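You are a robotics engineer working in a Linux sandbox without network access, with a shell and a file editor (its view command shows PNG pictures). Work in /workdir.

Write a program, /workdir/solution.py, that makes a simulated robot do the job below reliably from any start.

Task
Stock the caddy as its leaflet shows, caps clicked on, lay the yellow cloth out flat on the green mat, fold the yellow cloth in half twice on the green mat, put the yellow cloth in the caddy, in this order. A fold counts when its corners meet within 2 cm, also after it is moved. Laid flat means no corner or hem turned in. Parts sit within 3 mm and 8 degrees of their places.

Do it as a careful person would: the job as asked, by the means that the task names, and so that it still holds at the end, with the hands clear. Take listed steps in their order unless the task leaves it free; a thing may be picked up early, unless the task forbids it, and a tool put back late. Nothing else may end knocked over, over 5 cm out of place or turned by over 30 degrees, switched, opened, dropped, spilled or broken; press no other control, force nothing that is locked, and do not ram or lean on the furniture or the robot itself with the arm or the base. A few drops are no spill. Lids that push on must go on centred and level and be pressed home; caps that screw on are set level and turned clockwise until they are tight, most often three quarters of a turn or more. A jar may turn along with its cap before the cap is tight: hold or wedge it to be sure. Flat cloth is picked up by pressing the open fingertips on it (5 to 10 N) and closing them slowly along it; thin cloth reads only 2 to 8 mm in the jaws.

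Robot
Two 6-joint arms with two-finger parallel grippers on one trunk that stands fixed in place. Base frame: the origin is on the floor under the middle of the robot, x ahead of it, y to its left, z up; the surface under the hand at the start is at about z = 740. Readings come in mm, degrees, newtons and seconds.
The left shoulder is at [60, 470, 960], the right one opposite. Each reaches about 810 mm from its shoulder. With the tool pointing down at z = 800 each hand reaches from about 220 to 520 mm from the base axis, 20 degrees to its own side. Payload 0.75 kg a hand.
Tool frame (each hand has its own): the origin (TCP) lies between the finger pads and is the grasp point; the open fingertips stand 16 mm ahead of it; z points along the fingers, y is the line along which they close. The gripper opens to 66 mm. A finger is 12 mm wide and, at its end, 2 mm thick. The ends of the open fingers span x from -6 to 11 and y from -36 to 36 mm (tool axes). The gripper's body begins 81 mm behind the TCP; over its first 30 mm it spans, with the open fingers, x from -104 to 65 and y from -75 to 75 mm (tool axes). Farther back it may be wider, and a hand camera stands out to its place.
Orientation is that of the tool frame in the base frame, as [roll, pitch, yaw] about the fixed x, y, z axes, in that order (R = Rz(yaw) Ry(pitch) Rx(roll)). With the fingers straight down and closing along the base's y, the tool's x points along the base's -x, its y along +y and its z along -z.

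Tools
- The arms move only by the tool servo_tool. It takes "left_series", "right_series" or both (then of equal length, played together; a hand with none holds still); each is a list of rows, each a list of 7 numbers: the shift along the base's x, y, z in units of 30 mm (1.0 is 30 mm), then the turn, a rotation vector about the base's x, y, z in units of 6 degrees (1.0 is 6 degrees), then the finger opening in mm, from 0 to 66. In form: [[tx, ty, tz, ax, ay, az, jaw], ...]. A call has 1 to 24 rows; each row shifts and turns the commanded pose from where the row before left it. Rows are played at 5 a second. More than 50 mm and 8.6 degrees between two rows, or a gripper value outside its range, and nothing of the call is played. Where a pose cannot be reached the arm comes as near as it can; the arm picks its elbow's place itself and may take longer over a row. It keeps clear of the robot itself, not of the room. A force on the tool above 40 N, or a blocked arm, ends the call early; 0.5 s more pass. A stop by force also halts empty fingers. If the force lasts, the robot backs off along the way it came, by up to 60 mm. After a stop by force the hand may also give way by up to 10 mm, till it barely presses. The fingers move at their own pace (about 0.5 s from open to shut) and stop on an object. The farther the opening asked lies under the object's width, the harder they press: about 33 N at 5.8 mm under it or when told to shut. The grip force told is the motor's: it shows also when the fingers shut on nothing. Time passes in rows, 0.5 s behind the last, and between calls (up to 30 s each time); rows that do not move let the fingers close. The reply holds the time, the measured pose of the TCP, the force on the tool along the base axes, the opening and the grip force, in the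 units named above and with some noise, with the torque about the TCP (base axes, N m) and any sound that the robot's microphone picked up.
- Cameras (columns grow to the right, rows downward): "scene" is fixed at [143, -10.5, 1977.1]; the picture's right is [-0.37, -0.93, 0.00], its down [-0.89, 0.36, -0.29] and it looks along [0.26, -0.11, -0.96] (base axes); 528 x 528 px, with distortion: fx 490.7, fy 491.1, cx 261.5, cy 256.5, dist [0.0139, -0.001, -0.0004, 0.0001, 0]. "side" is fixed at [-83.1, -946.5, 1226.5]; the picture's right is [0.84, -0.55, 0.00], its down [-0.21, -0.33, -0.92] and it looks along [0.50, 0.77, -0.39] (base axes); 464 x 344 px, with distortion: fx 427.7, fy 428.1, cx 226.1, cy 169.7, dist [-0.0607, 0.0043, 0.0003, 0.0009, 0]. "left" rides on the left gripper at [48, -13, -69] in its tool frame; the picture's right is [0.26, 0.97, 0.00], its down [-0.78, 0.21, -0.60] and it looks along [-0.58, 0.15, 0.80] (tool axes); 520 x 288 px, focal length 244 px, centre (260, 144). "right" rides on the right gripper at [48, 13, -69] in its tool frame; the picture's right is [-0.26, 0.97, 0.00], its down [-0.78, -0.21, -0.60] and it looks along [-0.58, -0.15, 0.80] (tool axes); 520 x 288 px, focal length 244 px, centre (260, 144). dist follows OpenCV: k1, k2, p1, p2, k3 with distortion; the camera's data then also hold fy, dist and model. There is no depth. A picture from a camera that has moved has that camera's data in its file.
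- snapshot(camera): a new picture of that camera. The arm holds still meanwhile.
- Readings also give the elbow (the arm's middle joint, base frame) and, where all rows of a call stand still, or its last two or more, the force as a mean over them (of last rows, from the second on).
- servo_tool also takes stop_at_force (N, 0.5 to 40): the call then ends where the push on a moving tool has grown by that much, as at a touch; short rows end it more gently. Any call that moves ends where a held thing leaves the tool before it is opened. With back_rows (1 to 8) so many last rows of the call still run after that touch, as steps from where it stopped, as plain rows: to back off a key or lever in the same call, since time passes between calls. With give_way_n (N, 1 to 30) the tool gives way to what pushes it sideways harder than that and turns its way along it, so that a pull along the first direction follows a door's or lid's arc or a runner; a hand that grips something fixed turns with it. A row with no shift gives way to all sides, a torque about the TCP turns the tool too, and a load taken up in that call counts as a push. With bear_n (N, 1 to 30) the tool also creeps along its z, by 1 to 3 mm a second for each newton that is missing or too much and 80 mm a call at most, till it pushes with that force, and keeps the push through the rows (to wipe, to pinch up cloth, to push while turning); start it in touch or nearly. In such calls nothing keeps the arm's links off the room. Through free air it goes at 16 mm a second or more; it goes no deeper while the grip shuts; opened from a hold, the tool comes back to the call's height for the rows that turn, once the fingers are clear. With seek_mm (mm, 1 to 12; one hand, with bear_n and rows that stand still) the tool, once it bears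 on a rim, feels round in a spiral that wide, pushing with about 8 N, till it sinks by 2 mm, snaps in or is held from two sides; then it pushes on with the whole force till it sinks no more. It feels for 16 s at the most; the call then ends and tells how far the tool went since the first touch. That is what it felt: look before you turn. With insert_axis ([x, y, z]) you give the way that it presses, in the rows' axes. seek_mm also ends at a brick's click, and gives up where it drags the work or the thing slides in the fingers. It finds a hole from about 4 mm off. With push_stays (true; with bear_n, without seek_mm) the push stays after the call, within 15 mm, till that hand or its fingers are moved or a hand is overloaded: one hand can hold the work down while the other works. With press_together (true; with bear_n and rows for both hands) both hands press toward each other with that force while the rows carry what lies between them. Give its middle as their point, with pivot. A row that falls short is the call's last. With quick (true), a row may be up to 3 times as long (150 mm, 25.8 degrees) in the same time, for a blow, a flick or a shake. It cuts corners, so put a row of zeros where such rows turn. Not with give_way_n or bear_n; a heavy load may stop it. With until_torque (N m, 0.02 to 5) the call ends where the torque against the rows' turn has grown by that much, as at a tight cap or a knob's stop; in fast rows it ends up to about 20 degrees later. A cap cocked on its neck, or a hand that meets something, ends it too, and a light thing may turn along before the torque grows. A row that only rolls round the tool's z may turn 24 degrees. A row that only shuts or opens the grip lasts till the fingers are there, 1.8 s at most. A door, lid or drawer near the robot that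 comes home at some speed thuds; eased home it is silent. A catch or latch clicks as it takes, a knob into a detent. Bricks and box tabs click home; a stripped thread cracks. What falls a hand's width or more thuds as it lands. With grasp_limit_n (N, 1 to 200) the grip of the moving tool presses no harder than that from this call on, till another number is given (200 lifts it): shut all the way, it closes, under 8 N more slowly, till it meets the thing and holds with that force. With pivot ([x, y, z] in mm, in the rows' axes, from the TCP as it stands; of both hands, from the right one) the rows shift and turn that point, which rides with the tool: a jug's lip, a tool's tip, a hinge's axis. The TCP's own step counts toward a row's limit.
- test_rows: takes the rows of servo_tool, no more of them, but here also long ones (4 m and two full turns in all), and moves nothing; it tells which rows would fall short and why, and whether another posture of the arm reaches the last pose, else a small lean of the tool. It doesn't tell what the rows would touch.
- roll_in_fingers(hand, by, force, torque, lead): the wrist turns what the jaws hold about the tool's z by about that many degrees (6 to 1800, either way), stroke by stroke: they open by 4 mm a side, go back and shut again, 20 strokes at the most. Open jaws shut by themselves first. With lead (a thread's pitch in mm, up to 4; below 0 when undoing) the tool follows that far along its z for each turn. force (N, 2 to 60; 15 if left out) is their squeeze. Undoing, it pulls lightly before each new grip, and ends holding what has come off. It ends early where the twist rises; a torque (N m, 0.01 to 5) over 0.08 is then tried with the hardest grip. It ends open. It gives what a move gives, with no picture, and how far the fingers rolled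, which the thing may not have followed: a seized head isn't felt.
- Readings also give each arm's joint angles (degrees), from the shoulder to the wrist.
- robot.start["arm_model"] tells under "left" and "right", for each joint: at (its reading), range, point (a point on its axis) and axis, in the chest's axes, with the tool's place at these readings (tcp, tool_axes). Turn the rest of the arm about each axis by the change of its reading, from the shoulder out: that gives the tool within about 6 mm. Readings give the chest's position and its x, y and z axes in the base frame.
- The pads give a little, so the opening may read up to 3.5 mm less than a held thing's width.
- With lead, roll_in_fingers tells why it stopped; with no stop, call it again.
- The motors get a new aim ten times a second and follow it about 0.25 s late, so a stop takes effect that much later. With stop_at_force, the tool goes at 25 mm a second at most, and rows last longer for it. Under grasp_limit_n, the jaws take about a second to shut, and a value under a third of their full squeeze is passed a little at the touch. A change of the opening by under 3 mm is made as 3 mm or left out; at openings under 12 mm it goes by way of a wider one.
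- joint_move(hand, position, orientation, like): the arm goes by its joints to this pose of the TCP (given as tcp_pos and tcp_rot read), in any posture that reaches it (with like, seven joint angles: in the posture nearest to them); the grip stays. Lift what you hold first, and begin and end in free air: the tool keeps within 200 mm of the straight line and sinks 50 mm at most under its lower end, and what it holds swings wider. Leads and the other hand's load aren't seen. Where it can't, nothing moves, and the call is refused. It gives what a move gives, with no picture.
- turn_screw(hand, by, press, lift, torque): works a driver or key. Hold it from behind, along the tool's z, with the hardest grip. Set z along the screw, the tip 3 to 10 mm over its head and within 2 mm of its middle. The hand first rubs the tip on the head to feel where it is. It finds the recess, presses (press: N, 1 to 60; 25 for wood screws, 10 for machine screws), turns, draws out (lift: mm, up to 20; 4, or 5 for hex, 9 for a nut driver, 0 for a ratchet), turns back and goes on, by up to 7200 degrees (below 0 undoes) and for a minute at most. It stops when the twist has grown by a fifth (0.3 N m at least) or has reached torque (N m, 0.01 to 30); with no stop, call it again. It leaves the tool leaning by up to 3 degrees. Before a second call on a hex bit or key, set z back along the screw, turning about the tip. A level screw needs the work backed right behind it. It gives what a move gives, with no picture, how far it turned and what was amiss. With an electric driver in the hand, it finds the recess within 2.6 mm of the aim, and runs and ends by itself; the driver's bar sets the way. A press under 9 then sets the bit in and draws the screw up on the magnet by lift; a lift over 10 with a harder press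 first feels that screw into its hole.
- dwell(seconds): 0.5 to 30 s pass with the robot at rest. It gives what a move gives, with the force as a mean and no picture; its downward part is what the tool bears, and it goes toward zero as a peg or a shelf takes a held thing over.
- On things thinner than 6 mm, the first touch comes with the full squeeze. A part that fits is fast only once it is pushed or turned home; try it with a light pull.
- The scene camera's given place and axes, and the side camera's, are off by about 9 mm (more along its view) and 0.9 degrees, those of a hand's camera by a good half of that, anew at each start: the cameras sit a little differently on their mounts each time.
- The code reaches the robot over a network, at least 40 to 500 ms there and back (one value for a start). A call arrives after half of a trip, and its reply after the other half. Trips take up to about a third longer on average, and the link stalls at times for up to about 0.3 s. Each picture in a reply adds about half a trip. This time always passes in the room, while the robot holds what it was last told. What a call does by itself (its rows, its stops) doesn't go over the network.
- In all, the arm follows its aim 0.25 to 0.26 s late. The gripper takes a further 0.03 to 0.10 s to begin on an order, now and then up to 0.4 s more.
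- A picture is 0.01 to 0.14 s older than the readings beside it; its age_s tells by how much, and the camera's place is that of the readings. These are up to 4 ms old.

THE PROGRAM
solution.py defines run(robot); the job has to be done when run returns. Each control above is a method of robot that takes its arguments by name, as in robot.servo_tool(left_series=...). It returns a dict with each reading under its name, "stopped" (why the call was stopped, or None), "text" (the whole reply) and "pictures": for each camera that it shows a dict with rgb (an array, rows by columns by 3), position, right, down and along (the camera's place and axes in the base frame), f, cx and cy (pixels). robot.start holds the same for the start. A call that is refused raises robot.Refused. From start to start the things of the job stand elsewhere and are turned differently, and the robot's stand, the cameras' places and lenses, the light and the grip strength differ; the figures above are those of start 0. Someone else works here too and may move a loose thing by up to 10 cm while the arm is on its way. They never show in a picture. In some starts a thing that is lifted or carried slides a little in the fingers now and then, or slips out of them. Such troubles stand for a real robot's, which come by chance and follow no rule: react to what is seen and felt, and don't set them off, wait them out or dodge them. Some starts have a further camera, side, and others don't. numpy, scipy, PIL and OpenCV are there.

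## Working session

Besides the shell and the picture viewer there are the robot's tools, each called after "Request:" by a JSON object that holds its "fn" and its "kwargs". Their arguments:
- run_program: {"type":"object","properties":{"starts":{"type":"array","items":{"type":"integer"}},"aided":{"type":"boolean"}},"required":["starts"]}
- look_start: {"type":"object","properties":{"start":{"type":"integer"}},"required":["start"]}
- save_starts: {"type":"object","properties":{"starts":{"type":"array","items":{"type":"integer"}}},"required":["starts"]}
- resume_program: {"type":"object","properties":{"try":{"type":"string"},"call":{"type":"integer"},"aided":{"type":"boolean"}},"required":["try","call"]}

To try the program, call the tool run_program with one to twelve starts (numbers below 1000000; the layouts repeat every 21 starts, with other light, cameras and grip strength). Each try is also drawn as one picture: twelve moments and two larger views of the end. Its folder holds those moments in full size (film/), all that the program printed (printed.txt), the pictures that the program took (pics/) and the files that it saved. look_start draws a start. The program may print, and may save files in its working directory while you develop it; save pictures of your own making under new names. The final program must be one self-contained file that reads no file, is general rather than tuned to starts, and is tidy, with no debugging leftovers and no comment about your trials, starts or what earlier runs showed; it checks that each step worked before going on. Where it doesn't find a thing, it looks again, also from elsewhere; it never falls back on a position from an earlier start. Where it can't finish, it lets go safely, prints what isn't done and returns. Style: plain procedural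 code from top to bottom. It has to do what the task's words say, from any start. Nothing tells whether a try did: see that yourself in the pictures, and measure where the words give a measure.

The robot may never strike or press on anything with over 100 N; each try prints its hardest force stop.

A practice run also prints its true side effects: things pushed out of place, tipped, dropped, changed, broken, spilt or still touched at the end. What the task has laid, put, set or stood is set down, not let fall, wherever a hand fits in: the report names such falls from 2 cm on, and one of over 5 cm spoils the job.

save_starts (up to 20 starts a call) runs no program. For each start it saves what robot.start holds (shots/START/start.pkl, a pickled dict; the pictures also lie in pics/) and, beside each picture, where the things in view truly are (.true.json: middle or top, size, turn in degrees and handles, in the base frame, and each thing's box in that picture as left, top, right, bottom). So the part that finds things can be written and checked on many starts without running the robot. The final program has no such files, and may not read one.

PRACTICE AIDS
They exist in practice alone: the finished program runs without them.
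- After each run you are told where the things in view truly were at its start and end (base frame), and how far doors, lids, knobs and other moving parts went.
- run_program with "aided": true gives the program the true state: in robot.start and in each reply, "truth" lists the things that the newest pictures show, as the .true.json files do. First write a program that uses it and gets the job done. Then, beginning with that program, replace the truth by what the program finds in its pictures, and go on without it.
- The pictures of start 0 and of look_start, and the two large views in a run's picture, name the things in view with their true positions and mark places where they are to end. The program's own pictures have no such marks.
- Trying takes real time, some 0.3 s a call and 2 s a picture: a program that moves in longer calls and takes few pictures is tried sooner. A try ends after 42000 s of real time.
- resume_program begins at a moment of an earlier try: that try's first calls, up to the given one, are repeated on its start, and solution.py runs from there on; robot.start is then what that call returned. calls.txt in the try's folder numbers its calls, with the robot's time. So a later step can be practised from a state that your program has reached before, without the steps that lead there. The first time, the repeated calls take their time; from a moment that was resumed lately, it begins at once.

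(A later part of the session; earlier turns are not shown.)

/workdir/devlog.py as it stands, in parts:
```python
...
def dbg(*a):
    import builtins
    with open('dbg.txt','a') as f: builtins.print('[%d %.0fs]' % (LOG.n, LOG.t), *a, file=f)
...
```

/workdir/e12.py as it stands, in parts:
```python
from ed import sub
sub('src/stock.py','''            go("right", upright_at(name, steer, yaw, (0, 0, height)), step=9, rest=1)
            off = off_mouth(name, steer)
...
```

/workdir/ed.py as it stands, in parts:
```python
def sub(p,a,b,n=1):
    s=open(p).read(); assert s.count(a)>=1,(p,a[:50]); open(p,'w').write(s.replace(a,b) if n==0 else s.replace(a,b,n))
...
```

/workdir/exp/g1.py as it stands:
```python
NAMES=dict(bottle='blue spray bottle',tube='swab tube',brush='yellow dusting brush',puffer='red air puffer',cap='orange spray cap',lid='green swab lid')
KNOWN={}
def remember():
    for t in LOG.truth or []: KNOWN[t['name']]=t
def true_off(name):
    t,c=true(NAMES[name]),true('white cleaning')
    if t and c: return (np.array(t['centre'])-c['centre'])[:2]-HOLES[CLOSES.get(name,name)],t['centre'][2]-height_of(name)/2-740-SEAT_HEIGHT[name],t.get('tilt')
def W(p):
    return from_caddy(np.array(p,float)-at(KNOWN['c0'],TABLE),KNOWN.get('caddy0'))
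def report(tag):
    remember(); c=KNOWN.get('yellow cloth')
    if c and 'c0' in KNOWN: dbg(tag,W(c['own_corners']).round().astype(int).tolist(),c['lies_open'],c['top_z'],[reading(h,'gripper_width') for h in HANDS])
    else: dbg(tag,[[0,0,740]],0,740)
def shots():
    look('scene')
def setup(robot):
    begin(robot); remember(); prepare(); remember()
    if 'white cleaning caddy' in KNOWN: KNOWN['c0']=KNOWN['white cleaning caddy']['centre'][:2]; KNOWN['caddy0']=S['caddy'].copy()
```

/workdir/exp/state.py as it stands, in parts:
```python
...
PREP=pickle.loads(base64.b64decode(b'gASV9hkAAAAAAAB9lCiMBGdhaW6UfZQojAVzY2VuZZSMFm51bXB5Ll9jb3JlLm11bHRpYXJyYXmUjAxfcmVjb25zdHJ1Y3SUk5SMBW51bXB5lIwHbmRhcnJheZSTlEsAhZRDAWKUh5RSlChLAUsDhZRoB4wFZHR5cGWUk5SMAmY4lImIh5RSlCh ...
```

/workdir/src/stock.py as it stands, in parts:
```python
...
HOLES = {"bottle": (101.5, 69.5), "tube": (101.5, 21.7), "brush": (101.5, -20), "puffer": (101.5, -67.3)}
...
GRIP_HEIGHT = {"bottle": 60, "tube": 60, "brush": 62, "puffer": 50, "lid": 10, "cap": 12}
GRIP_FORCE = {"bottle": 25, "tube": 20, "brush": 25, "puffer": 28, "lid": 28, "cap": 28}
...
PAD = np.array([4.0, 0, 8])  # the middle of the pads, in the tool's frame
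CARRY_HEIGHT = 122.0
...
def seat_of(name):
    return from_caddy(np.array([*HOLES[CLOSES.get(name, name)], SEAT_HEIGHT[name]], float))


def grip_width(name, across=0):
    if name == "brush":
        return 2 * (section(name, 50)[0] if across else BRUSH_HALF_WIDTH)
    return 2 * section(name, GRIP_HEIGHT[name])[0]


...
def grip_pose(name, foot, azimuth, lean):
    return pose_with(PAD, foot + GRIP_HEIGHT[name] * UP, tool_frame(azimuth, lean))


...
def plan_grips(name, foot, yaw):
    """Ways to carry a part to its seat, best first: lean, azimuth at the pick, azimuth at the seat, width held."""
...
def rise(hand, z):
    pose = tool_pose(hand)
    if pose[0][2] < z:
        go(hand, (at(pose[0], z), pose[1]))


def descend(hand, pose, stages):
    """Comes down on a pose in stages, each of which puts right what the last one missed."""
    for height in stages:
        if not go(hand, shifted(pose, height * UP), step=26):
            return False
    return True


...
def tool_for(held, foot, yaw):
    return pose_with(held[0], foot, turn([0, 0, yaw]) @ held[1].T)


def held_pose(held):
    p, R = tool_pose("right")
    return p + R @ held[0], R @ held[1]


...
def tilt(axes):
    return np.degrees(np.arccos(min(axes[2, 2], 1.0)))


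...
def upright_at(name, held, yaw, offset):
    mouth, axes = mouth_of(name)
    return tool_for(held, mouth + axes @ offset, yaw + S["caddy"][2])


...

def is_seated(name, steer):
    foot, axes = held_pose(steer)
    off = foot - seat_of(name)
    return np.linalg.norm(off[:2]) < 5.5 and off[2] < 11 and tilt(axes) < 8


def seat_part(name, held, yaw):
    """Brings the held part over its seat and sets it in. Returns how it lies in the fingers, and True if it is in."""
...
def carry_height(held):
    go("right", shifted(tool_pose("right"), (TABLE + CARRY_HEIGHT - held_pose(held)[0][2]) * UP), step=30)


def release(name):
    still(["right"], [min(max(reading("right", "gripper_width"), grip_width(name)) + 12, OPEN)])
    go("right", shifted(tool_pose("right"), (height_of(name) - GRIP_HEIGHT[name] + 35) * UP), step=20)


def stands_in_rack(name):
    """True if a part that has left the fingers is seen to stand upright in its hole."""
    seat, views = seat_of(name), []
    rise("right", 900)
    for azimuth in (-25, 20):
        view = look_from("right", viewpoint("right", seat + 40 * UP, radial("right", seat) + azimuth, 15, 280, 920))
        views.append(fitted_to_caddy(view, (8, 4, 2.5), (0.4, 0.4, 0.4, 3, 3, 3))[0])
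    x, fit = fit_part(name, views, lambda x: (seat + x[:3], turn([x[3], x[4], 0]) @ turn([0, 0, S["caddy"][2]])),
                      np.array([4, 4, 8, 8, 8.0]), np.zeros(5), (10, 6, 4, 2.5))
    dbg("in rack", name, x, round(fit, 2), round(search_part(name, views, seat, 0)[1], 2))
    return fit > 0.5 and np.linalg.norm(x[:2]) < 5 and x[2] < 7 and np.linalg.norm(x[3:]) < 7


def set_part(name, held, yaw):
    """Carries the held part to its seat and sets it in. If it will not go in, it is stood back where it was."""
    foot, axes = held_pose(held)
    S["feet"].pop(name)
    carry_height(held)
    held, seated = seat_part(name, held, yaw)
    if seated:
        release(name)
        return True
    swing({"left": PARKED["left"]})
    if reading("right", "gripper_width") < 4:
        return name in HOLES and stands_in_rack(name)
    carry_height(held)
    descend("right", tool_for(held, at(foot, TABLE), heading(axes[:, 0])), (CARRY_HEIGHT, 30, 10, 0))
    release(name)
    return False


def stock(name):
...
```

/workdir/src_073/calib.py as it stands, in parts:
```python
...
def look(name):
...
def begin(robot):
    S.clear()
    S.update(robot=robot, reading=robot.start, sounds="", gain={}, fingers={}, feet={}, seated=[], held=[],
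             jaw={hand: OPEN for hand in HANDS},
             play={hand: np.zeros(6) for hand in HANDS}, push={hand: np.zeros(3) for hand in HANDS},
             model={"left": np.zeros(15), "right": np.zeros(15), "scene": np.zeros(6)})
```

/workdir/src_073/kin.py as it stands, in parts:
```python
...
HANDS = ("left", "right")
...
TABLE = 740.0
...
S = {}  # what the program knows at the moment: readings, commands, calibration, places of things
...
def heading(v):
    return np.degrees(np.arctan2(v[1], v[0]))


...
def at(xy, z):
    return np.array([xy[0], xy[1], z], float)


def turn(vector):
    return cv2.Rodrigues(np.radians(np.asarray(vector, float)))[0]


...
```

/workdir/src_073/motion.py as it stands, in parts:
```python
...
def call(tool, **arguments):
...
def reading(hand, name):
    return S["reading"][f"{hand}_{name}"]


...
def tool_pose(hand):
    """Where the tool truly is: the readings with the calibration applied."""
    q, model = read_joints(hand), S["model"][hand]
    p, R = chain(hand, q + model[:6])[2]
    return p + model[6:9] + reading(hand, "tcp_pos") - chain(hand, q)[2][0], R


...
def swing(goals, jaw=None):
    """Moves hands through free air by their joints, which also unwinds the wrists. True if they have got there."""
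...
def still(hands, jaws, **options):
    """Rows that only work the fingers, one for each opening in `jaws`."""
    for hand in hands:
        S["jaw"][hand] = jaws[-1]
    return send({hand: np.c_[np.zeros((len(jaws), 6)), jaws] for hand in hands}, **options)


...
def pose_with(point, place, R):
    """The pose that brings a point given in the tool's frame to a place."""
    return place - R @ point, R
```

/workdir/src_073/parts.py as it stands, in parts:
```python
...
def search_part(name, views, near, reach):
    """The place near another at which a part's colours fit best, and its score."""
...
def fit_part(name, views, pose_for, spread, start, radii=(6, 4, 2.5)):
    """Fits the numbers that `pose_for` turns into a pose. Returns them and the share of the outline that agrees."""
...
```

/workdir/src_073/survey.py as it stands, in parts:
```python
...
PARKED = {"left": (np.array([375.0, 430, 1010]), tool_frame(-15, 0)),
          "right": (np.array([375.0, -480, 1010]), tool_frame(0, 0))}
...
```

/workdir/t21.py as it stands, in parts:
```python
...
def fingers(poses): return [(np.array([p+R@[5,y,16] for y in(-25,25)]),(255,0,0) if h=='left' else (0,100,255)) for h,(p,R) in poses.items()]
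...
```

```bash
cd /workdir && cp -r src src_077a && cat > e13.py <<'E'
from ed import sub
sub('src/stock.py','''def stands_in_rack(name):
    """True if a part that has left the fingers is seen to stand upright in its hole."""
    seat, views = seat_of(name), []
''','''def find_in_rack(name):
    """The pose of a part that has left the fingers at its hole, or None if it isn't seen there."""
    seat, views = seat_of(name), []
''')
sub('src/stock.py','''    x, fit = fit_part(name, views, lambda x: (seat + x[:3], turn([x[3], x[4], 0]) @ turn([0, 0, S["caddy"][2]])),
                      np.array([4, 4, 8, 8, 8.0]), np.zeros(5), (10, 6, 4, 2.5))
    dbg("in rack", name, x, round(fit, 2), round(search_part(name, views, seat, 0)[1], 2))
    return fit > 0.5 and np.linalg.norm(x[:2]) < 5 and x[2] < 7 and np.linalg.norm(x[3:]) < 7
''','''
    def pose_for(x):
        return seat + x[:3], turn([x[3], x[4], 0]) @ turn([0, 0, S["caddy"][2]])

    x, fit = fit_part(name, views, pose_for, np.array([4, 4, 8, 12, 12.0]), np.zeros(5), (12, 10, 6, 4, 2.5))
    dbg("in rack", name, x, round(fit, 2), round(search_part(name, views, seat, 0)[1], 2))
    return pose_for(x) if fit > 0.5 else None


def take_again(name, pose, axes):
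    """Takes a part that is caught in the rack, with the tool turned to these axes. Returns how it lies in the fingers."""
    grip = pose_with(PAD, pose[0] + GRIP_HEIGHT[name] * pose[1][:, 2], axes)
    swing({"right": (at(grip[0], 910), axes)}, grip_width(name) + 14)
    descend("right", grip, (30, 12, 0))
    still(["right"], [0], grasp_limit_n=GRIP_FORCE[name])
    p, R = tool_pose("right")
    return (pose[0] - p) @ R, R.T @ pose[1]
''')
sub('src/stock.py','''def is_seated(name, steer):
    foot, axes = held_pose(steer)
    off = foot - seat_of(name)
    return np.linalg.norm(off[:2]) < 5.5 and off[2] < 11 and tilt(axes) < 8
''','''def is_seated(name, pose, highest):
    off = pose[0] - seat_of(name)
    return np.linalg.norm(off[:2]) < 5.5 and off[2] < highest and tilt(pose[1]) < 8
''')
sub('src/stock.py','is_seated(name, steer)\n        if seated','is_seated(name, held_pose(steer), 11)\n        if seated')
sub('src/stock.py','''    S["feet"].pop(name)
    carry_height(held)
    held, seated = seat_part(name, held, yaw)
    if seated:
        release(name)
        return True
    swing({"left": PARKED["left"]})
    if reading("right", "gripper_width") < 4:
        return name in HOLES and stands_in_rack(name)
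    carry_height(held)
    descend("right", tool_for(held, at(foot, TABLE), heading(axes[:, 0])), (CARRY_HEIGHT, 30, 10, 0))
    release(name)
    return False
''','''    at_seat = upright_at(name, held, yaw, np.zeros(3))[1]
    S["feet"].pop(name)
    for _ in range(3):
        carry_height(held)
        held, seated = seat_part(name, held, yaw)
        if seated:
            release(name)
            return True
        swing({"left": PARKED["left"]})
        if reading("right", "gripper_width") > 4:
            break
        pose = find_in_rack(name) if name in HOLES else None
        if pose is None or is_seated(name, pose, 6):
            return pose is not None
        held = take_again(name, pose, at_seat)
        yaw = heading(pose[1][:, 0]) - S["caddy"][2]
    carry_height(held)
    descend("right", tool_for(held, at(foot, TABLE), heading(axes[:, 0])), (CARRY_HEIGHT, 30, 10, 0))
    release(name)
    return False
''')
E
python3 e13.py
cat > exp/h5.py <<'E'
def run(robot):
    begin(robot); S.update(PREP); S['fingers']=dict.fromkeys(HANDS)
    if 'time' not in robot.start: call('dwell',seconds=0.5)
    S['seated']=['bottle','tube','brush']; [S['feet'].pop(k) for k in S['seated']]
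    S['jaw']['right']=0
    name='puffer'; foot=S['feet'][name]
    lean,azimuth,place,width=plan_grips(name,foot,0)[0]
    p,R=grip_pose(name,foot,azimuth,lean)
    held=(foot-p)@R*[1,0,1],R.T@turn([0,0,azimuth]); yaw=place-S['caddy'][2]
    real=globals()['seat_part']; real_c=globals()['carry_height']; n=[0]
    def sp(name,held,yaw):
        n[0]+=1
        return (held,False) if n[0]==1 else real(name,held,yaw)
    globals()['seat_part']=sp; globals()['carry_height']=lambda h: real_c(h) if n[0] else None
    print(set_part(name,held,yaw)); rise('right',930); look('scene'); print(true_off(name))
E
./b.sh exp/state.py exp/g1.py exp/h5.py
```

```text
undefined _STATE in restore
duplicates []
```

Request:
{"fn": "resume_program", "kwargs": {"try": "073_start141", "call": 188, "aided": true}}

```text
start 141: the program ran to its end; ended at 323 s after 47 calls; force stops 0; side effects: none; picture: runs/078_start141/film.png
truly, at the start (base frame, mm): blue spray bottle middle [283.0, -411.0, 793.0], turned 3.0 degrees; swab tube middle [311.0, -313.0, 781.0], turned 9.0 degrees; yellow dusting brush middle [306.0, -249.0, 785.0], turned -104.0 degrees; red air puffer middle [370.0, 14.0, 796.0], turned -150.0 degrees; orange spray cap middle [453.0, -416.0, 752.0], turned -160.0 degrees; green swab lid middle [318.0, -465.0, 748.0], turned 35.0 degrees; yellow cloth middle [495.0, -28.0, 756.0], its own corners [[451.0, 11.0, 741.0], [421.0, -64.0, 752.0], [611.0, -95.0, 741.0], [497.0, 40.0, 741.0]], 27% lying open; green mat top [574.0, 15.0, 740.0], turned -90.0 degrees; caddy top [471.0, -260.0, 744.0], turned -90.0 degrees; white cleaning caddy middle [500.0, -260.0, 754.0], turned -90.0 degrees; caddy leaflet middle [767.0, -177.0, 873.0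], turned -90.0 degrees
truly, at the end (base frame, mm): blue spray bottle middle [600.0, -190.0, 797.0], turned 78.0 degrees; swab tube middle [600.0, -238.0, 785.0], turned -39.0 degrees; yellow dusting brush middle [601.0, -280.0, 789.0], turned -92.0 degrees; red air puffer middle [601.0, -329.0, 800.0], turned -160.0 degrees; orange spray cap middle [453.0, -416.0, 752.0], turned -160.0 degrees; green swab lid middle [318.0, -465.0, 748.0], turned 35.0 degrees; yellow cloth middle [495.0, -28.0, 756.0], its own corners [[451.0, 11.0, 741.0], [421.0, -64.0, 752.0], [611.0, -95.0, 741.0], [497.0, 40.0, 741.0]], 27% lying open; green mat top [574.0, 15.0, 740.0], turned -90.0 degrees; caddy top [469.0, -259.0, 744.0], turned -90.0 degrees; white cleaning caddy middle [498.0, -260.0, 754.0], turned -90.0 degrees; caddy leaflet middle [767.0, -177.0, 873.0], turned -90.0 degrees; finned aluminium block middle [447.0, -598.0, 757.0], turned -86.0 degrees; brass thumb nut middle [357.0, -570.0, 750.0], turned -90.0 degrees; brass thumb nut middle [357.0, -626.0, 750.0], turned -90.0 degrees
[45 322s] True
[47 323s] (array([ 1.5, -1.7]), 0.0, 0)
```

```bash
cd /workdir && cut -c1-200 runs/078_start141/dbg.txt | uniq | head -40; cat > e14.py <<'E'
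from ed import sub
sub('src/stock.py','''        held = take_again(name, pose, at_seat)
        yaw = heading(pose[1][:, 0]) - S["caddy"][2]
''','''        held = take_again(name, (pose[0], pose[1] @ turn([0, 0, yaw])), at_seat)
''')
sub('src/stock.py','''    """Carries the held part to its seat and sets it in. If it will not go in, it is stood back where it was."""
''','''    """Carries the held part to its seat and sets it in. True if it is in.

    A part that leaves the fingers and is caught in the rack is taken again. One that will not go in is stood back."""
''')
E
python3 e14.py
cat > exp/h4.py <<'E'
def run(robot):
    setup(robot)
    real=globals()['insert']; out=[]
    def counted(name,*a):
        r=real(name,*a); out.append(name[:2]+str(int(bool(r)))); return r
    globals()['insert']=counted
    def chk(n):
        p=find_in_rack(n); return 'none' if p is None else str(is_seated(n,p,6))
    for name in HOLES:
        if name in ('tube','puffer'): out.append('before:'+chk(name))
        try: stock(name)
        except Stuck as e: print(e)
        S['seated']=[n for n in S['seated'] if n!=name]
        out.append('after:'+chk(name)); S['seated'].append(name)
    rise("right", 930); look('scene'); print(' '.join(out))
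E
./b.sh exp/g1.py exp/h4.py
```

```text
[0 0s] plans [[1.1, 20.0, 57.8, 45.0, 41.4], [1.5, 20.0, 42.8, 45.0, 41.4]]
[6 267s] in rack puffer [ -0.2  -1.9  13.8 -13.    8.7] 0.82 0.27
[15 281s] caddy agrees 1.36 2.1
[15 281s]    at [-45.5 -16.6 100.9] [11.1, 0.7, -2.1] 
[19 284s] sight [-0.   0.1 -0.   2.2 -1.3  0.6  0.  -0.  -0.1  0.4 -0.7  0.1 -0.7  1.3  1.9  0.9 -0.8  0.1 -0.1  0.1] 0.66 [378, 83] [60, 28] puffer
[19 284s]    at [-7.1 -6.6 14.8] [-9.5, -1.7, 2.0] 
[20 288s]    at [-5.7 -1.1  7.7] [-11.7, -0.8, 1.0] 
[21 289s]    at [-2.7 -1.3  3.7] [-11.0, -2.0, 2.0] 
[22 290s]    at [-5.4  0.2  0.1] [10.6, 0.6, 1.9] 
[23 291s]    at [-4.4  0.2  3. ] [-3.4, -0.2, -4.0] 
[24 293s]    at [ 1.6 -0.  -0.1] [-11.3, -2.2, 2.8] 
[25 294s]    at [ 1.7  0.1 -0.6] [0.4, -2.2, 7.1] 
[26 296s]    at [-0.4  0.5  9.9] [1.0, 1.3, -7.3] 
[28 297s] caddy agrees 1.23 2.1
[32 299s] sight [ 0.   0.1 -0.1  1.9 -1.1  0.8  0.  -0.  -0.1  0.5 -0.8  0.4  0.6  0.4  0.7  0.1  0.5 -0.1  0.   0. ] 0.75 [391, 91] [62, 31] puffer
[32 299s]    at [-8.5 -5.9 17.9] [-10.5, -1.8, 2.2] 
[33 303s]    at [-6.9 -1.2  7.1] [-10.6, -1.2, 1.2] 
[34 304s]    at [-3.7  0.2  4. ] [-11.1, -2.0, 1.8] 
[35 306s]    at [ 0.6  0.4 -6.1] [-12.7, -2.2, 3.3] 
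[36 307s]    at [  0.4   1.9 -15.9] [13.6, 2.1, -5.1] 
[37 308s]    at [ -0.    1.4 -17.9] [-4.0, -0.7, 5.2] 
[38 309s]    at [  1.4   0.6 -21.9] [0.9, 0.8, 3.3] 
[43 313s] sight [ 0.   0.1 -0.   2.1 -1.5  0.6 -0.   0.1 -0.   0.5  0.   0.5  1.   0.2  1.5  0.4 -0.6 -0.1 -0.1 -0.7] 0.49 [340, 44] [29, 22] puffer
[43 313s] sight [ 0.   0.1 -0.   2.1 -1.5  0.6 -0.   0.1  0.   0.5  0.   0.6  2.  -0.2 -0.4  0.5  2.7 -0.  -0.1 -0.7] 0.29 [348, 39] [20, 23] puffer
[43 313s] slid 22 0.49 0.29 [-3. -3. 21.]
[43 313s] sight [ 0.   0.1 -0.   2.1 -1.5  0.6 -0.   0.1  0.   0.5  0.   0.5  1.9 -0.2  0.6 -1.2 -0.2 -0.1 -0.  -0.7] 0.36 [347, 41] [26, 21] puffer
[43 313s] slid 11 0.49 0.36 [-1. -0.  9.]
[43 313s] sight [ 0.   0.1 -0.   2.2 -1.5  0.6 -0.   0.1  0.   0.5  0.   0.6 -1.2  0.3 -1.6  0.4 -1.1  0.2 -0.1 -0.7] 0.55 [334, 41] [28, 17] puffer
[43 313s] slid -9 0.49 0.55 [ 1.  1. -7.]
undefined _STATE in restore
duplicates []
```

Request:
{"fn": "run_program", "kwargs": {"starts": [128,129,130,133,134,137,141,142,144,150], "aided": true}}

```text
start 128: the program ran to its end; ended at 379 s after 233 calls; force stops 0; side effects: none; picture: runs/079_start128/film.png
truly, at the start (base frame, mm): blue spray bottle middle [427.0, 68.0, 793.0], turned 163.0 degrees; swab tube middle [472.0, -370.0, 781.0], turned -32.0 degrees; yellow dusting brush middle [280.0, -174.0, 785.0], turned -78.0 degrees; red air puffer middle [368.0, -4.0, 796.0], turned 71.0 degrees; orange spray cap middle [292.0, -382.0, 752.0], turned -180.0 degrees; green swab lid middle [316.0, -304.0, 748.0], turned 39.0 degrees; yellow cloth middle [538.0, 10.0, 758.0], its own corners [[502.0, 43.0, 741.0], [480.0, -34.0, 747.0], [645.0, -58.0, 741.0], [556.0, 65.0, 741.0]], 24% lying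 open; green mat top [574.0, 65.0, 740.0], turned -90.0 degrees; caddy top [471.0, -210.0, 744.0], turned -90.0 degrees; white cleaning caddy middle [500.0, -210.0, 754.0], turned -90.0 degrees
truly, at the end (base frame, mm): blue spray bottle middle [600.0, -139.0, 797.0], turned 154.0 degrees; swab tube middle [602.0, -188.0, 785.0], turned 43.0 degrees; yellow dusting brush middle [601.0, -230.0, 789.0], turned -90.0 degrees; red air puffer middle [601.0, -278.0, 800.0], turned 56.0 degrees; orange spray cap middle [292.0, -382.0, 752.0], turned -180.0 degrees; green swab lid middle [316.0, -304.0, 748.0], turned 39.0 degrees; yellow cloth middle [538.0, 10.0, 758.0], its own corners [[502.0, 43.0, 741.0], [480.0, -34.0, 747.0], [645.0, -58.0, 741.0], [556.0, 65.0, 741.0]], 24% lying open; green mat top [574.0, 65.0, 740.0], turned -90.0 degrees; caddy top [470.0, -210.0, 744.0], turned -90.0 degrees; brass thumb nut middle [357.0, -520.0, 750.0], turned -90.0 degrees; finned aluminium block middle [447.0, -548.0, 757.0], turned -86.0 degrees; white cleaning caddy middle [499.0, -210.0, 754.0], turned -90.0 degrees; brass thumb nut middle [357.0, -576.0, 750.0], turned -90.0 degrees; burnt processor middle [262.0, -533.0, 755.0], turned -90.0 degrees; pink chip rest middle [262.0, -533.0, 746.0], turned -90.0 degrees; caddy leaflet middle [767.0, -165.0, 873.0], turned -94.0 degrees
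[81 135s] The bottle is in its place.
[147 233s] The tube is in its place.
[184 295s] The brush is in its place.
[227 370s] The puffer is in its place.
[233 377s] bo0 bo1 after:True before:none tu0 tu0 tu1 after:True br1 after:True before:none pu1 after:True

start 129: the program ran to its end; ended at 264 s after 196 calls; force stops 0; side effects: none; picture: runs/079_start129/film.png
truly, at the start (base frame, mm): blue spray bottle middle [374.0, -201.0, 793.0], turned 73.0 degrees; swab tube middle [353.0, -400.0, 781.0], turned -75.0 degrees; yellow dusting brush middle [367.0, -288.0, 785.0], turned -96.0 degrees; red air puffer middle [504.0, -71.0, 796.0], turned 70.0 degrees; orange spray cap middle [372.0, 80.0, 752.0], turned 139.0 degrees; green swab lid middle [482.0, -410.0, 748.0], turned -130.0 degrees; yellow cloth middle [565.0, 8.0, 758.0], its own corners [[520.0, 42.0, 741.0], [475.0, -22.0, 754.0], [668.0, -53.0, 741.0], [560.0, 66.0, 755.0]], 27% lying open; green mat top [624.0, 15.0, 740.0], turned -90.0 degrees; caddy top [521.0, -260.0, 744.0], turned -90.0 degrees; white cleaning caddy middle [550.0, -260.0, 754.0], turned -90.0 degrees
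truly, at the end (base frame, mm): blue spray bottle middle [652.0, -189.0, 797.0], turned 121.0 degrees; swab tube middle [652.0, -237.0, 785.0], turned -119.0 degrees; yellow dusting brush middle [652.0, -280.0, 789.0], turned -90.0 degrees; red air puffer middle [651.0, -327.0, 800.0], turned 75.0 degrees; orange spray cap middle [372.0, 80.0, 752.0], turned 139.0 degrees; green swab lid middle [482.0, -410.0, 748.0], turned -130.0 degrees; yellow cloth middle [565.0, 8.0, 758.0], its own corners [[520.0, 42.0, 741.0], [475.0, -22.0, 754.0], [668.0, -53.0, 741.0], [560.0, 66.0, 755.0]], 27% lying open; green mat top [624.0, 15.0, 740.0], turned -90.0 degrees; caddy top [521.0, -260.0, 744.0], turned -90.0 degrees; white cleaning caddy middle [550.0, -260.0, 754.0], turned -90.0 degrees; finned aluminium block middle [497.0, -598.0, 757.0], turned -86.0 degrees; brass thumb nut middle [407.0, -626.0, 750.0], turned -90.0 degrees; burnt processor middle [312.0, -583.0, 755.0], turned -90.0 degrees; pink chip rest middle [312.0, -583.0, 746.0], turned -90.0 degrees; caddy leaflet middle [821.0, -229.0, 873.0], turned -93.0 degrees; white data lead middle [442.0, 722.0, 743.0]
[68 94s] The bottle is in its place.
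[108 146s] The tube is in its place.
[147 196s] The brush is in its place.
[189 256s] The puffer is in its place.
[196 263s] bo1 after:True before:none tu1 after:False br1 after:True before:none pu1 after:True

start 130: the program ran to its end; ended at 276 s after 193 calls; force stops 0; side effects: none; picture: runs/079_start130/film.png
truly, at the start (base frame, mm): blue spray bottle middle [310.0, -376.0, 793.0], turned -63.0 degrees; swab tube middle [397.0, -416.0, 781.0], turned -2.0 degrees; yellow dusting brush middle [303.0, -288.0, 785.0], turned -66.0 degrees; red air puffer middle [411.0, -2.0, 796.0], turned -20.0 degrees; orange spray cap middle [307.0, -137.0, 752.0], turned -124.0 degrees; green swab lid middle [477.0, -122.0, 748.0], turned -169.0 degrees; yellow cloth middle [511.0, -10.0, 758.0], its own corners [[455.0, 13.0, 743.0], [451.0, -64.0, 746.0], [619.0, -69.0, 741.0], [525.0, 52.0, 741.0]], 24% lying open; green mat top [574.0, 15.0, 740.0], turned -90.0 degrees; caddy top [471.0, -260.0, 744.0], turned -90.0 degrees; white cleaning caddy middle [500.0, -260.0, 754.0], turned -90.0 degrees; brass thumb nut middle [357.0, -570.0, 750.0], turned -90.0 degrees; caddy leaflet middle [774.0, -210.0, 873.0], turned -90.0 degrees; burnt processor middle [262.0, -583.0, 755.0], turned -90.0 degrees
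truly, at the end (base frame, mm): blue spray bottle middle [600.0, -191.0, 797.0], turned 5.0 degrees; swab tube middle [601.0, -239.0, 785.0], turned 77.0 degrees; yellow dusting brush middle [600.0, -281.0, 789.0], turned -90.0 degrees; red air puffer middle [600.0, -328.0, 800.0], turned -30.0 degrees; orange spray cap middle [307.0, -137.0, 752.0], turned -124.0 degrees; green swab lid middle [477.0, -122.0, 748.0], turned -169.0 degrees; yellow cloth middle [511.0, -10.0, 758.0], its own corners [[455.0, 13.0, 743.0], [451.0, -64.0, 746.0], [619.0, -69.0, 741.0], [525.0, 52.0, 741.0]], 24% lying open; green mat top [574.0, 15.0, 740.0], turned -90.0 degrees; caddy top [470.0, -260.0, 744.0], turned -90.0 degrees; white cleaning caddy middle [499.0, -260.0, 754.0], turned -90.0 degrees; brass thumb nut middle [357.0, -570.0, 750.0], turned -90.0 degrees; finned aluminium block middle [447.0, -598.0, 757.0], turned -86.0 degrees; brass thumb nut middle [357.0, -626.0, 750.0], turned -90.0 degrees; burnt processor middle [262.0, -583.0, 755.0], turned -90.0 degrees; pink chip rest middle [262.0, -583.0, 746.0], turned -90.0 degrees; caddy leaflet middle [774.0, -210.0, 873.0], turned -90.0 degrees
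[69 99s] The bottle is in its place.
[110 153s] The tube is in its place.
[146 207s] The brush is in its place.
[186 268s] The puffer is in its place.
[193 275s] bo1 after:True before:none tu1 after:False br1 after:True before:none pu1 after:True

start 133: the program ran to its end; ended at 297 s after 196 calls; force stops 0; side effects: none; picture: runs/079_start133/film.png
truly, at the start (base frame, mm): blue spray bottle middle [301.0, -373.0, 793.0], turned -42.0 degrees; swab tube middle [459.0, -466.0, 781.0], turned 52.0 degrees; yellow dusting brush middle [287.0, -252.0, 785.0], turned -84.0 degrees; red air puffer middle [358.0, 7.0, 796.0], turned 175.0 degrees; orange spray cap middle [387.0, -417.0, 752.0], turned 33.0 degrees; green swab lid middle [330.0, -227.0, 748.0], turned -19.0 degrees; yellow cloth middle [488.0, 7.0, 757.0], its own corners [[452.0, 72.0, 741.0], [431.0, -51.0, 750.0], [536.0, -78.0, 741.0], [547.0, 57.0, 741.0]], 30% lying open; green mat top [574.0, 16.0, 740.0], turned -90.0 degrees; caddy top [471.0, -260.0, 744.0], turned -90.0 degrees; white cleaning caddy middle [500.0, -260.0, 754.0], turned -90.0 degrees; caddy leaflet middle [775.0, -227.0, 873.0], turned -90.0 degrees; brass thumb nut middle [357.0, -570.0, 750.0], turned -90.0 degrees; finned aluminium block middle [447.0, -598.0, 757.0], turned -86.0 degrees; burnt processor middle [262.0, -583.0, 755.0], turned -90.0 degrees; pink chip rest middle [262.0, -583.0, 746.0], turned -90.0 degrees
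truly, at the end (base frame, mm): blue spray bottle middle [603.0, -190.0, 797.0], turned 27.0 degrees; swab tube middle [602.0, -237.0, 785.0], turned 126.0 degrees; yellow dusting brush middle [603.0, -279.0, 789.0], turned -90.0 degrees; red air puffer middle [602.0, -327.0, 800.0], turned 166.0 degrees; orange spray cap middle [387.0, -417.0, 752.0], turned 33.0 degrees; green swab lid middle [330.0, -227.0, 748.0], turned -19.0 degrees; yellow cloth middle [488.0, 7.0, 757.0], its own corners [[452.0, 72.0, 741.0], [431.0, -51.0, 750.0], [536.0, -78.0, 741.0], [547.0, 57.0, 741.0]], 30% lying open; green mat top [574.0, 16.0, 740.0], turned -90.0 degrees; caddy top [471.0, -260.0, 744.0], turned -90.0 degrees; white cleaning caddy middle [500.0, -260.0, 754.0], turned -90.0 degrees; brass thumb nut middle [357.0, -570.0, 750.0], turned -90.0 degrees; finned aluminium block middle [447.0, -598.0, 757.0], turned -86.0 degrees; brass thumb nut middle [357.0, -626.0, 750.0], turned -90.0 degrees; burnt processor middle [262.0, -583.0, 755.0], turned -90.0 degrees; pink chip rest middle [262.0, -583.0, 746.0], turned -90.0 degrees; caddy leaflet middle [775.0, -227.0, 873.0], turned -90.0 degrees
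[66 101s] The bottle is in its place.
[109 161s] The tube is in its place.
[147 220s] The brush is in its place.
[190 290s] The puffer is in its place.
[196 296s] bo1 after:True before:none tu1 after:False br1 after:True before:none pu1 after:True

start 134: the program ran to its end; ended at 248 s after 198 calls; force stops 0; side effects: none; picture: runs/079_start134/film.png
truly, at the start (base frame, mm): blue spray bottle middle [303.0, -392.0, 793.0], turned -68.0 degrees; swab tube middle [377.0, -478.0, 781.0], turned 148.0 degrees; yellow dusting brush middle [289.0, -313.0, 785.0], turned -108.0 degrees; red air puffer middle [421.0, -72.0, 796.0], turned 39.0 degrees; orange spray cap middle [476.0, -424.0, 752.0], turned -19.0 degrees; green swab lid middle [325.0, -156.0, 748.0], turned -5.0 degrees; yellow cloth middle [438.0, 36.0, 756.0], its own corners [[408.0, 75.0, 741.0], [354.0, 34.0, 748.0], [512.0, -74.0, 741.0], [478.0, 84.0, 746.0]], 26% lying open; green mat top [574.0, 15.0, 740.0], turned -90.0 degrees; caddy top [471.0, -260.0, 744.0], turned -90.0 degrees; white cleaning caddy middle [500.0, -260.0, 754.0], turned -90.0 degrees; brass thumb nut middle [357.0, -570.0, 750.0], turned -90.0 degrees; finned aluminium block middle [447.0, -598.0, 757.0], turned -86.0 degrees; caddy leaflet middle [773.0, -244.0, 873.0], turned -91.0 degrees; burnt processor middle [262.0, -583.0, 755.0], turned -90.0 degrees; brass thumb nut middle [357.0, -626.0, 750.0], turned -90.0 degrees; pink chip rest middle [262.0, -583.0, 746.0], turned -90.0 degrees
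truly, at the end (base frame, mm): blue spray bottle middle [602.0, -190.0, 797.0], turned 3.0 degrees; swab tube middle [602.0, -238.0, 785.0], turned -106.0 degrees; yellow dusting brush middle [602.0, -280.0, 789.0], turned -91.0 degrees; red air puffer middle [601.0, -327.0, 800.0], turned 36.0 degrees; orange spray cap middle [476.0, -424.0, 752.0], turned -19.0 degrees; green swab lid middle [325.0, -156.0, 748.0], turned -5.0 degrees; yellow cloth middle [438.0, 36.0, 756.0], its own corners [[408.0, 75.0, 741.0], [354.0, 34.0, 748.0], [512.0, -74.0, 741.0], [478.0, 84.0, 746.0]], 26% lying open; green mat top [574.0, 15.0, 740.0], turned -90.0 degrees; caddy top [471.0, -260.0, 744.0], turned -90.0 degrees; white cleaning caddy middle [500.0, -260.0, 754.0], turned -90.0 degrees; brass thumb nut middle [357.0, -570.0, 750.0], turned -90.0 degrees; finned aluminium block middle [447.0, -598.0, 757.0], turned -86.0 degrees; brass thumb nut middle [357.0, -626.0, 750.0], turned -90.0 degrees; burnt processor middle [262.0, -583.0, 755.0], turned -90.0 degrees; pink chip rest middle [262.0, -583.0, 746.0], turned -90.0 degrees; caddy leaflet middle [773.0, -244.0, 873.0], turned -91.0 degrees
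[70 90s] The bottle is in its place.
[111 139s] The tube is in its place.
[148 184s] The brush is in its place.
[191 241s] The puffer is in its place.
[198 248s] bo1 after:True before:none tu1 after:False br1 after:True before:none pu1 after:True

start 137: the program ran to its end; ended at 243 s after 193 calls; force stops 0; side effects: none; picture: runs/079_start137/film.png
truly, at the start (base frame, mm): blue spray bottle middle [450.0, 74.0, 793.0], turned 150.0 degrees; swab tube middle [314.0, -292.0, 781.0], turned -127.0 degrees; yellow dusting brush middle [338.0, -154.0, 785.0], turned -86.0 degrees; red air puffer middle [304.0, -84.0, 796.0], turned 10.0 degrees; orange spray cap middle [395.0, -321.0, 752.0], turned 42.0 degrees; green swab lid middle [393.0, -373.0, 748.0], turned -87.0 degrees; yellow cloth middle [474.0, 16.0, 760.0], its own corners [[421.0, 87.0, 741.0], [416.0, -20.0, 741.0], [573.0, -9.0, 741.0], [467.0, 85.0, 751.0]], 26% lying open; green mat top [574.0, 115.0, 740.0], turned -90.0 degrees; caddy top [471.0, -160.0, 744.0], turned -90.0 degrees; white cleaning caddy middle [500.0, -160.0, 754.0], turned -90.0 degrees
truly, at the end (base frame, mm): blue spray bottle middle [599.0, -90.0, 797.0], turned 96.0 degrees; swab tube middle [600.0, -139.0, 785.0], turned -57.0 degrees; yellow dusting brush middle [599.0, -181.0, 789.0], turned -88.0 degrees; red air puffer middle [599.0, -229.0, 800.0], turned 43.0 degrees; orange spray cap middle [395.0, -321.0, 752.0], turned 42.0 degrees; green swab lid middle [393.0, -373.0, 748.0], turned -87.0 degrees; yellow cloth middle [475.0, 18.0, 760.0], its own corners [[421.0, 88.0, 741.0], [416.0, -20.0, 741.0], [573.0, -9.0, 741.0], [463.0, 81.0, 748.0]], 27% lying open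; green mat top [574.0, 115.0, 740.0], turned -90.0 degrees; caddy top [468.0, -161.0, 744.0], turned -90.0 degrees; finned aluminium block middle [447.0, -498.0, 757.0], turned -86.0 degrees; brass thumb nut middle [357.0, -470.0, 750.0], turned -90.0 degrees; white cleaning caddy middle [497.0, -161.0, 754.0], turned -90.0 degrees; brass thumb nut middle [357.0, -526.0, 750.0], turned -90.0 degrees; burnt processor middle [262.0, -483.0, 755.0], turned -90.0 degrees; pink chip rest middle [262.0, -483.0, 746.0], turned -90.0 degrees; caddy leaflet middle [775.0, -113.0, 873.0], turned -90.0 degrees
[67 87s] The bottle is in its place.
[108 136s] The tube is in its place.
[145 180s] The brush is in its place.
[186 237s] The puffer is in its place.
[193 243s] bo1 after:True before:none tu1 after:True br1 after:True before:none pu1 after:True

start 141: the program ran to its end; ended at 274 s after 196 calls; force stops 0; side effects: none; picture: runs/079_start141/film.png
truly, at the start (base frame, mm): blue spray bottle middle [283.0, -411.0, 793.0], turned 3.0 degrees; swab tube middle [311.0, -313.0, 781.0], turned 9.0 degrees; yellow dusting brush middle [306.0, -249.0, 785.0], turned -104.0 degrees; red air puffer middle [370.0, 14.0, 796.0], turned -150.0 degrees; orange spray cap middle [453.0, -416.0, 752.0], turned -160.0 degrees; green swab lid middle [318.0, -465.0, 748.0], turned 35.0 degrees; yellow cloth middle [495.0, -28.0, 756.0], its own corners [[451.0, 11.0, 741.0], [421.0, -64.0, 752.0], [611.0, -95.0, 741.0], [497.0, 40.0, 741.0]], 27% lying open; green mat top [574.0, 15.0, 740.0], turned -90.0 degrees; caddy top [471.0, -260.0, 744.0], turned -90.0 degrees; white cleaning caddy middle [500.0, -260.0, 754.0], turned -90.0 degrees; caddy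 leaflet middle [767.0, -177.0, 873.0], turned -90.0 degrees
truly, at the end (base frame, mm): blue spray bottle middle [601.0, -189.0, 797.0], turned 78.0 degrees; swab tube middle [602.0, -237.0, 785.0], turned -37.0 degrees; yellow dusting brush middle [602.0, -280.0, 789.0], turned -89.0 degrees; red air puffer middle [601.0, -327.0, 800.0], turned -164.0 degrees; orange spray cap middle [453.0, -416.0, 752.0], turned -160.0 degrees; green swab lid middle [318.0, -465.0, 748.0], turned 35.0 degrees; yellow cloth middle [495.0, -28.0, 756.0], its own corners [[451.0, 11.0, 741.0], [421.0, -64.0, 752.0], [611.0, -95.0, 741.0], [497.0, 40.0, 741.0]], 27% lying open; green mat top [574.0, 15.0, 740.0], turned -90.0 degrees; caddy top [471.0, -260.0, 744.0], turned -90.0 degrees; white cleaning caddy middle [500.0, -260.0, 754.0], turned -90.0 degrees; brass thumb nut middle [357.0, -570.0, 750.0], turned -90.0 degrees; finned aluminium block middle [447.0, -598.0, 757.0], turned -86.0 degrees; brass thumb nut middle [357.0, -626.0, 750.0], turned -90.0 degrees; burnt processor middle [262.0, -583.0, 755.0], turned -90.0 degrees; pink chip rest middle [262.0, -583.0, 746.0], turned -90.0 degrees; white data lead middle [392.0, 722.0, 743.0]
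[67 95s] The bottle is in its place.
[108 148s] The tube is in its place.
[147 203s] The brush is in its place.
[189 266s] The puffer is in its place.
[196 274s] bo1 after:True before:none tu1 after:False br1 after:True before:none pu1 after:True

start 142: the program ran to its end; ended at 330 s after 192 calls; force stops 0; side effects: none; picture: runs/079_start142/film.png
truly, at the start (base frame, mm): blue spray bottle middle [402.0, 65.0, 793.0], turned -27.0 degrees; swab tube middle [342.0, -444.0, 781.0], turned -171.0 degrees; yellow dusting brush middle [293.0, -222.0, 785.0], turned -125.0 degrees; red air puffer middle [281.0, -431.0, 796.0], turned -151.0 degrees; orange spray cap middle [311.0, -95.0, 752.0], turned -60.0 degrees; green swab lid middle [319.0, -294.0, 748.0], turned 33.0 degrees; yellow cloth middle [491.0, -20.0, 756.0], its own corners [[432.0, 7.0, 741.0], [425.0, -73.0, 742.0], [623.0, -31.0, 741.0], [476.0, 47.0, 742.0]], 28% lying open; green mat top [574.0, 15.0, 740.0], turned -90.0 degrees; caddy top [471.0, -260.0, 744.0], turned -90.0 degrees; white cleaning caddy middle [500.0, -260.0, 754.0], turned -90.0 degrees
truly, at the end (base frame, mm): blue spray bottle middle [601.0, -190.0, 797.0], turned -39.0 degrees; swab tube middle [602.0, -238.0, 785.0], turned 168.0 degrees; yellow dusting brush middle [601.0, -280.0, 789.0], turned -91.0 degrees; red air puffer middle [600.0, -328.0, 800.0], turned -177.0 degrees; orange spray cap middle [311.0, -95.0, 752.0], turned -60.0 degrees; green swab lid middle [319.0, -294.0, 748.0], turned 33.0 degrees; yellow cloth middle [491.0, -20.0, 756.0], its own corners [[432.0, 7.0, 741.0], [425.0, -73.0, 742.0], [623.0, -31.0, 741.0], [476.0, 47.0, 742.0]], 28% lying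 open; green mat top [574.0, 15.0, 740.0], turned -90.0 degrees; caddy top [470.0, -260.0, 744.0], turned -90.0 degrees; white cleaning caddy middle [499.0, -260.0, 754.0], turned -90.0 degrees; brass thumb nut middle [357.0, -570.0, 750.0], turned -90.0 degrees; finned aluminium block middle [447.0, -598.0, 757.0], turned -86.0 degrees; brass thumb nut middle [357.0, -626.0, 750.0], turned -90.0 degrees; burnt processor middle [262.0, -583.0, 755.0], turned -90.0 degrees; pink chip rest middle [262.0, -583.0, 746.0], turned -90.0 degrees; white data lead middle [392.0, 722.0, 743.0]
[67 117s] The bottle is in its place.
[109 185s] The tube is in its place.
[145 244s] The brush is in its place.
[185 320s] The puffer is in its place.
[192 329s] bo1 after:True before:none tu1 after:False br1 after:True before:none pu1 after:True

start 144: the program ran to its end; ended at 323 s after 193 calls; force stops 0; side effects: none; picture: runs/079_start144/film.png
truly, at the start (base frame, mm): blue spray bottle middle [466.0, -27.0, 793.0], turned 22.0 degrees; swab tube middle [385.0, -477.0, 781.0], turned -22.0 degrees; yellow dusting brush middle [287.0, -259.0, 785.0], turned -76.0 degrees; red air puffer middle [412.0, -110.0, 796.0], turned 126.0 degrees; orange spray cap middle [299.0, -171.0, 752.0], turned -25.0 degrees; green swab lid middle [335.0, -219.0, 748.0], turned 173.0 degrees; yellow cloth middle [546.0, -69.0, 759.0], its own corners [[502.0, -43.0, 741.0], [471.0, -114.0, 748.0], [657.0, -108.0, 741.0], [576.0, 3.0, 759.0]], 24% lying open; green mat top [574.0, -35.0, 740.0], turned -90.0 degrees; caddy top [471.0, -310.0, 744.0], turned -90.0 degrees; white cleaning caddy middle [500.0, -310.0, 754.0], turned -90.0 degrees; caddy leaflet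 middle [781.0, -257.0, 873.0], turned -89.0 degrees
truly, at the end (base frame, mm): blue spray bottle middle [602.0, -240.0, 797.0], turned 4.0 degrees; swab tube middle [602.0, -288.0, 785.0], turned 68.0 degrees; yellow dusting brush middle [601.0, -330.0, 789.0], turned -92.0 degrees; red air puffer middle [600.0, -378.0, 800.0], turned 127.0 degrees; orange spray cap middle [299.0, -171.0, 752.0], turned -25.0 degrees; green swab lid middle [335.0, -219.0, 748.0], turned 173.0 degrees; yellow cloth middle [546.0, -69.0, 758.0], its own corners [[502.0, -46.0, 741.0], [471.0, -114.0, 749.0], [657.0, -108.0, 741.0], [575.0, 3.0, 759.0]], 24% lying open; green mat top [574.0, -35.0, 740.0], turned -90.0 degrees; caddy top [470.0, -310.0, 744.0], turned -90.0 degrees; white cleaning caddy middle [499.0, -310.0, 754.0], turned -90.0 degrees; brass thumb nut middle [357.0, -620.0, 750.0], turned -90.0 degrees; finned aluminium block middle [447.0, -648.0, 757.0], turned -86.0 degrees; burnt processor middle [262.0, -633.0, 755.0], turned -90.0 degrees; pink chip rest middle [262.0, -633.0, 746.0], turned -90.0 degrees; caddy leaflet middle [781.0, -257.0, 873.0], turned -89.0 degrees
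[69 116s] The bottle is in its place.
[110 182s] The tube is in its place.
[146 242s] The brush is in its place.
[186 314s] The puffer is in its place.
[193 323s] bo1 after:True before:none tu1 after:False br1 after:True before:none pu1 after:True

start 150: the program ran to its end; ended at 235 s after 191 calls; force stops 0; side effects: none; picture: runs/079_start150/film.png
truly, at the start (base frame, mm): blue spray bottle middle [374.0, -201.0, 793.0], turned 73.0 degrees; swab tube middle [353.0, -400.0, 781.0], turned -75.0 degrees; yellow dusting brush middle [367.0, -288.0, 785.0], turned -96.0 degrees; red air puffer middle [504.0, -71.0, 796.0], turned 70.0 degrees; orange spray cap middle [372.0, 80.0, 752.0], turned 139.0 degrees; green swab lid middle [482.0, -410.0, 748.0], turned -130.0 degrees; yellow cloth middle [565.0, 8.0, 758.0], its own corners [[520.0, 42.0, 741.0], [475.0, -22.0, 754.0], [668.0, -53.0, 741.0], [560.0, 66.0, 755.0]], 27% lying open; green mat top [624.0, 15.0, 740.0], turned -90.0 degrees; caddy top [521.0, -260.0, 744.0], turned -90.0 degrees; white cleaning caddy middle [550.0, -260.0, 754.0], turned -90.0 degrees
truly, at the end (base frame, mm): blue spray bottle middle [652.0, -190.0, 797.0], turned 121.0 degrees; swab tube middle [652.0, -238.0, 785.0], turned -1.0 degrees; yellow dusting brush middle [652.0, -280.0, 789.0], turned -89.0 degrees; red air puffer middle [651.0, -327.0, 800.0], turned 73.0 degrees; orange spray cap middle [372.0, 80.0, 752.0], turned 139.0 degrees; green swab lid middle [482.0, -410.0, 748.0], turned -130.0 degrees; yellow cloth middle [565.0, 8.0, 758.0], its own corners [[520.0, 42.0, 741.0], [475.0, -22.0, 754.0], [668.0, -53.0, 741.0], [560.0, 66.0, 755.0]], 27% lying open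; green mat top [624.0, 15.0, 740.0], turned -90.0 degrees; caddy top [521.0, -260.0, 744.0], turned -90.0 degrees; white cleaning caddy middle [550.0, -260.0, 754.0], turned -90.0 degrees; brass thumb nut middle [407.0, -570.0, 750.0], turned -90.0 degrees; finned aluminium block middle [497.0, -598.0, 757.0], turned -86.0 degrees; brass thumb nut middle [407.0, -626.0, 750.0], turned -90.0 degrees; burnt processor middle [312.0, -583.0, 755.0], turned -90.0 degrees; pink chip rest middle [312.0, -583.0, 746.0], turned -90.0 degrees; caddy leaflet middle [821.0, -229.0, 873.0], turned -93.0 degrees
[66 83s] The bottle is in its place.
[106 131s] The tube is in its place.
[142 174s] The brush is in its place.
[184 229s] The puffer is in its place.
[191 235s] bo1 after:True before:none tu1 after:False br1 after:True before:none pu1 after:True
```

```bash
cd /workdir; grep -h "in rack" runs/079_start*/dbg.txt | cut -d']' -f2- | sort -s -k3,3 | awk '$(NF-1)>0.3' ; grep -h "in rack" runs/079_start*/dbg.txt | awk '$(NF-1)<=0.3{printf "%s ",$(NF-1)}'
```

```text
 in rack bottle [ 1.1  2.2  0.1  1.2 -1.2] 0.74 0.34
 in rack bottle [ 2.   1.6 -0.7  0.2 -0.9] 0.75 0.36
 in rack bottle [ 0.9  0.3  0.1  0.4 -1.7] 0.77 0.33
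 in rack bottle [ 1.4  0.1  0.4  0.4 -1.5] 0.74 0.31
 in rack bottle [ 2.5  1.  -0.9  0.5 -1.1] 0.8 0.37
 in rack bottle [ 1.5  2.2 -0.4  0.6 -0.9] 0.79 0.28
 in rack bottle [ 1.6  1.4 -0.8  0.4 -1. ] 0.75 0.32
 in rack bottle [ 1.8  1.6 -0.7  0.4 -1. ] 0.77 0.35
 in rack bottle [ 3.1  1.1 -1.1  0.3 -1.2] 0.76 0.34
 in rack bottle [ 1.4  1.1 -0.4  0.4 -1.2] 0.75 0.36
 in rack brush [-1.8 -1.2 -0.9 -0.5  1.5] 0.62 0.5
 in rack brush [-1.2 -0.6 -1.4 -0.6  1.7] 0.69 0.49
 in rack brush [-2.4 -0.5 -0.7 -0.4  1.1] 0.65 0.51
 in rack brush [-2.9 -0.7 -0.8 -1.1  1.9] 0.6 0.5
 in rack brush [-0.2 -0.3 -0.7 -0.5  0.8] 0.75 0.51
 in rack brush [-1.8 -1.6 -0.7 -1.   1.2] 0.63 0.47
 in rack brush [-0.9 -0.1 -0.6  0.3  0.6] 0.65 0.47
 in rack brush [-1.8 -0.4 -0.8 -0.3  1.5] 0.7 0.49
 in rack brush [-1.1 -0.8 -1.1 -0.1  1.4] 0.72 0.52
 in rack brush [-1.3 -0.9 -1.  -0.2  1.3] 0.61 0.49
 in rack puffer [-1.  -0.6 -0.   0.3  0.7] 0.77 0.52
 in rack puffer [ 0.5 -0.  -0.5  0.3  0.1] 0.79 0.54
 in rack puffer [-1.   0.1 -0.2  0.1  0.4] 0.79 0.51
 in rack puffer [-2.   0.6 -0.1  0.3  0.4] 0.77 0.49
 in rack puffer [-0.5  0.2  0.5  0.1  0.6] 0.77 0.56
 in rack puffer [-0.7  0.   0.  -0.1  0.1] 0.77 0.51
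 in rack puffer [-0.6 -0.  -0.3  0.   0.8] 0.75 0.51
 in rack puffer [ -4.7   2.6 -11.4   0.  -10.8] 0.34 -0.18
 in rack puffer [-0.3 -0.2 -0.4  0.1  0.3] 0.78 0.52
 in rack puffer [-0.6 -0.1 -0.5  0.2  0.3] 0.76 0.53
 in rack puffer [-0.1 -0.  -0.5  0.3  0.2] 0.75 0.53
 in rack tube [ 0.7  0.9 -0.7  0.7  0.1] 0.65 0.26
 in rack tube [ 13.5  -2.8   6.2  -0.2 -19. ] 0.34 -0.19
 in rack tube [  9.    0.4  12.6   0.7 -14.6] 0.53 0.27
 in rack tube [  8.5  -1.1  14.2  -0.5 -19.7] 0.41 -0.23
 in rack tube [  7.6  -1.   14.8  -1.4 -16.2] 0.58 0.28
 in rack tube [  3.1  -0.5  19.4  -1.9 -13.6] 0.61 0.27
 in rack tube [  4.5   0.6  19.9   3.  -21.7] 0.4 -0.21
 in rack tube [  6.8  -0.8  15.5  -3.6 -16.5] 0.58 0.3
 in rack tube [ 2.8  2.1  0.8  1.3 -2.3] 0.66 0.27
 in rack tube [  7.1   0.1  16.3  -2.1 -17.7] 0.61 0.25
 in rack tube [  5.9  -0.4  10.4  -2.  -12. ] 0.62 0.25
 in rack tube [ 1.5  0.8 20.3  1.  -6.6] 0.68 0.3
 in rack tube [  5.7  -0.4  17.5  -2.8 -17.6] 0.63 0.25
0.3 0.26 0.28 0.26 0.24 0.28 0.3 0.26 0.3 0.29 0.29 0.3 0.29 0.28 0.27 0.28 
```

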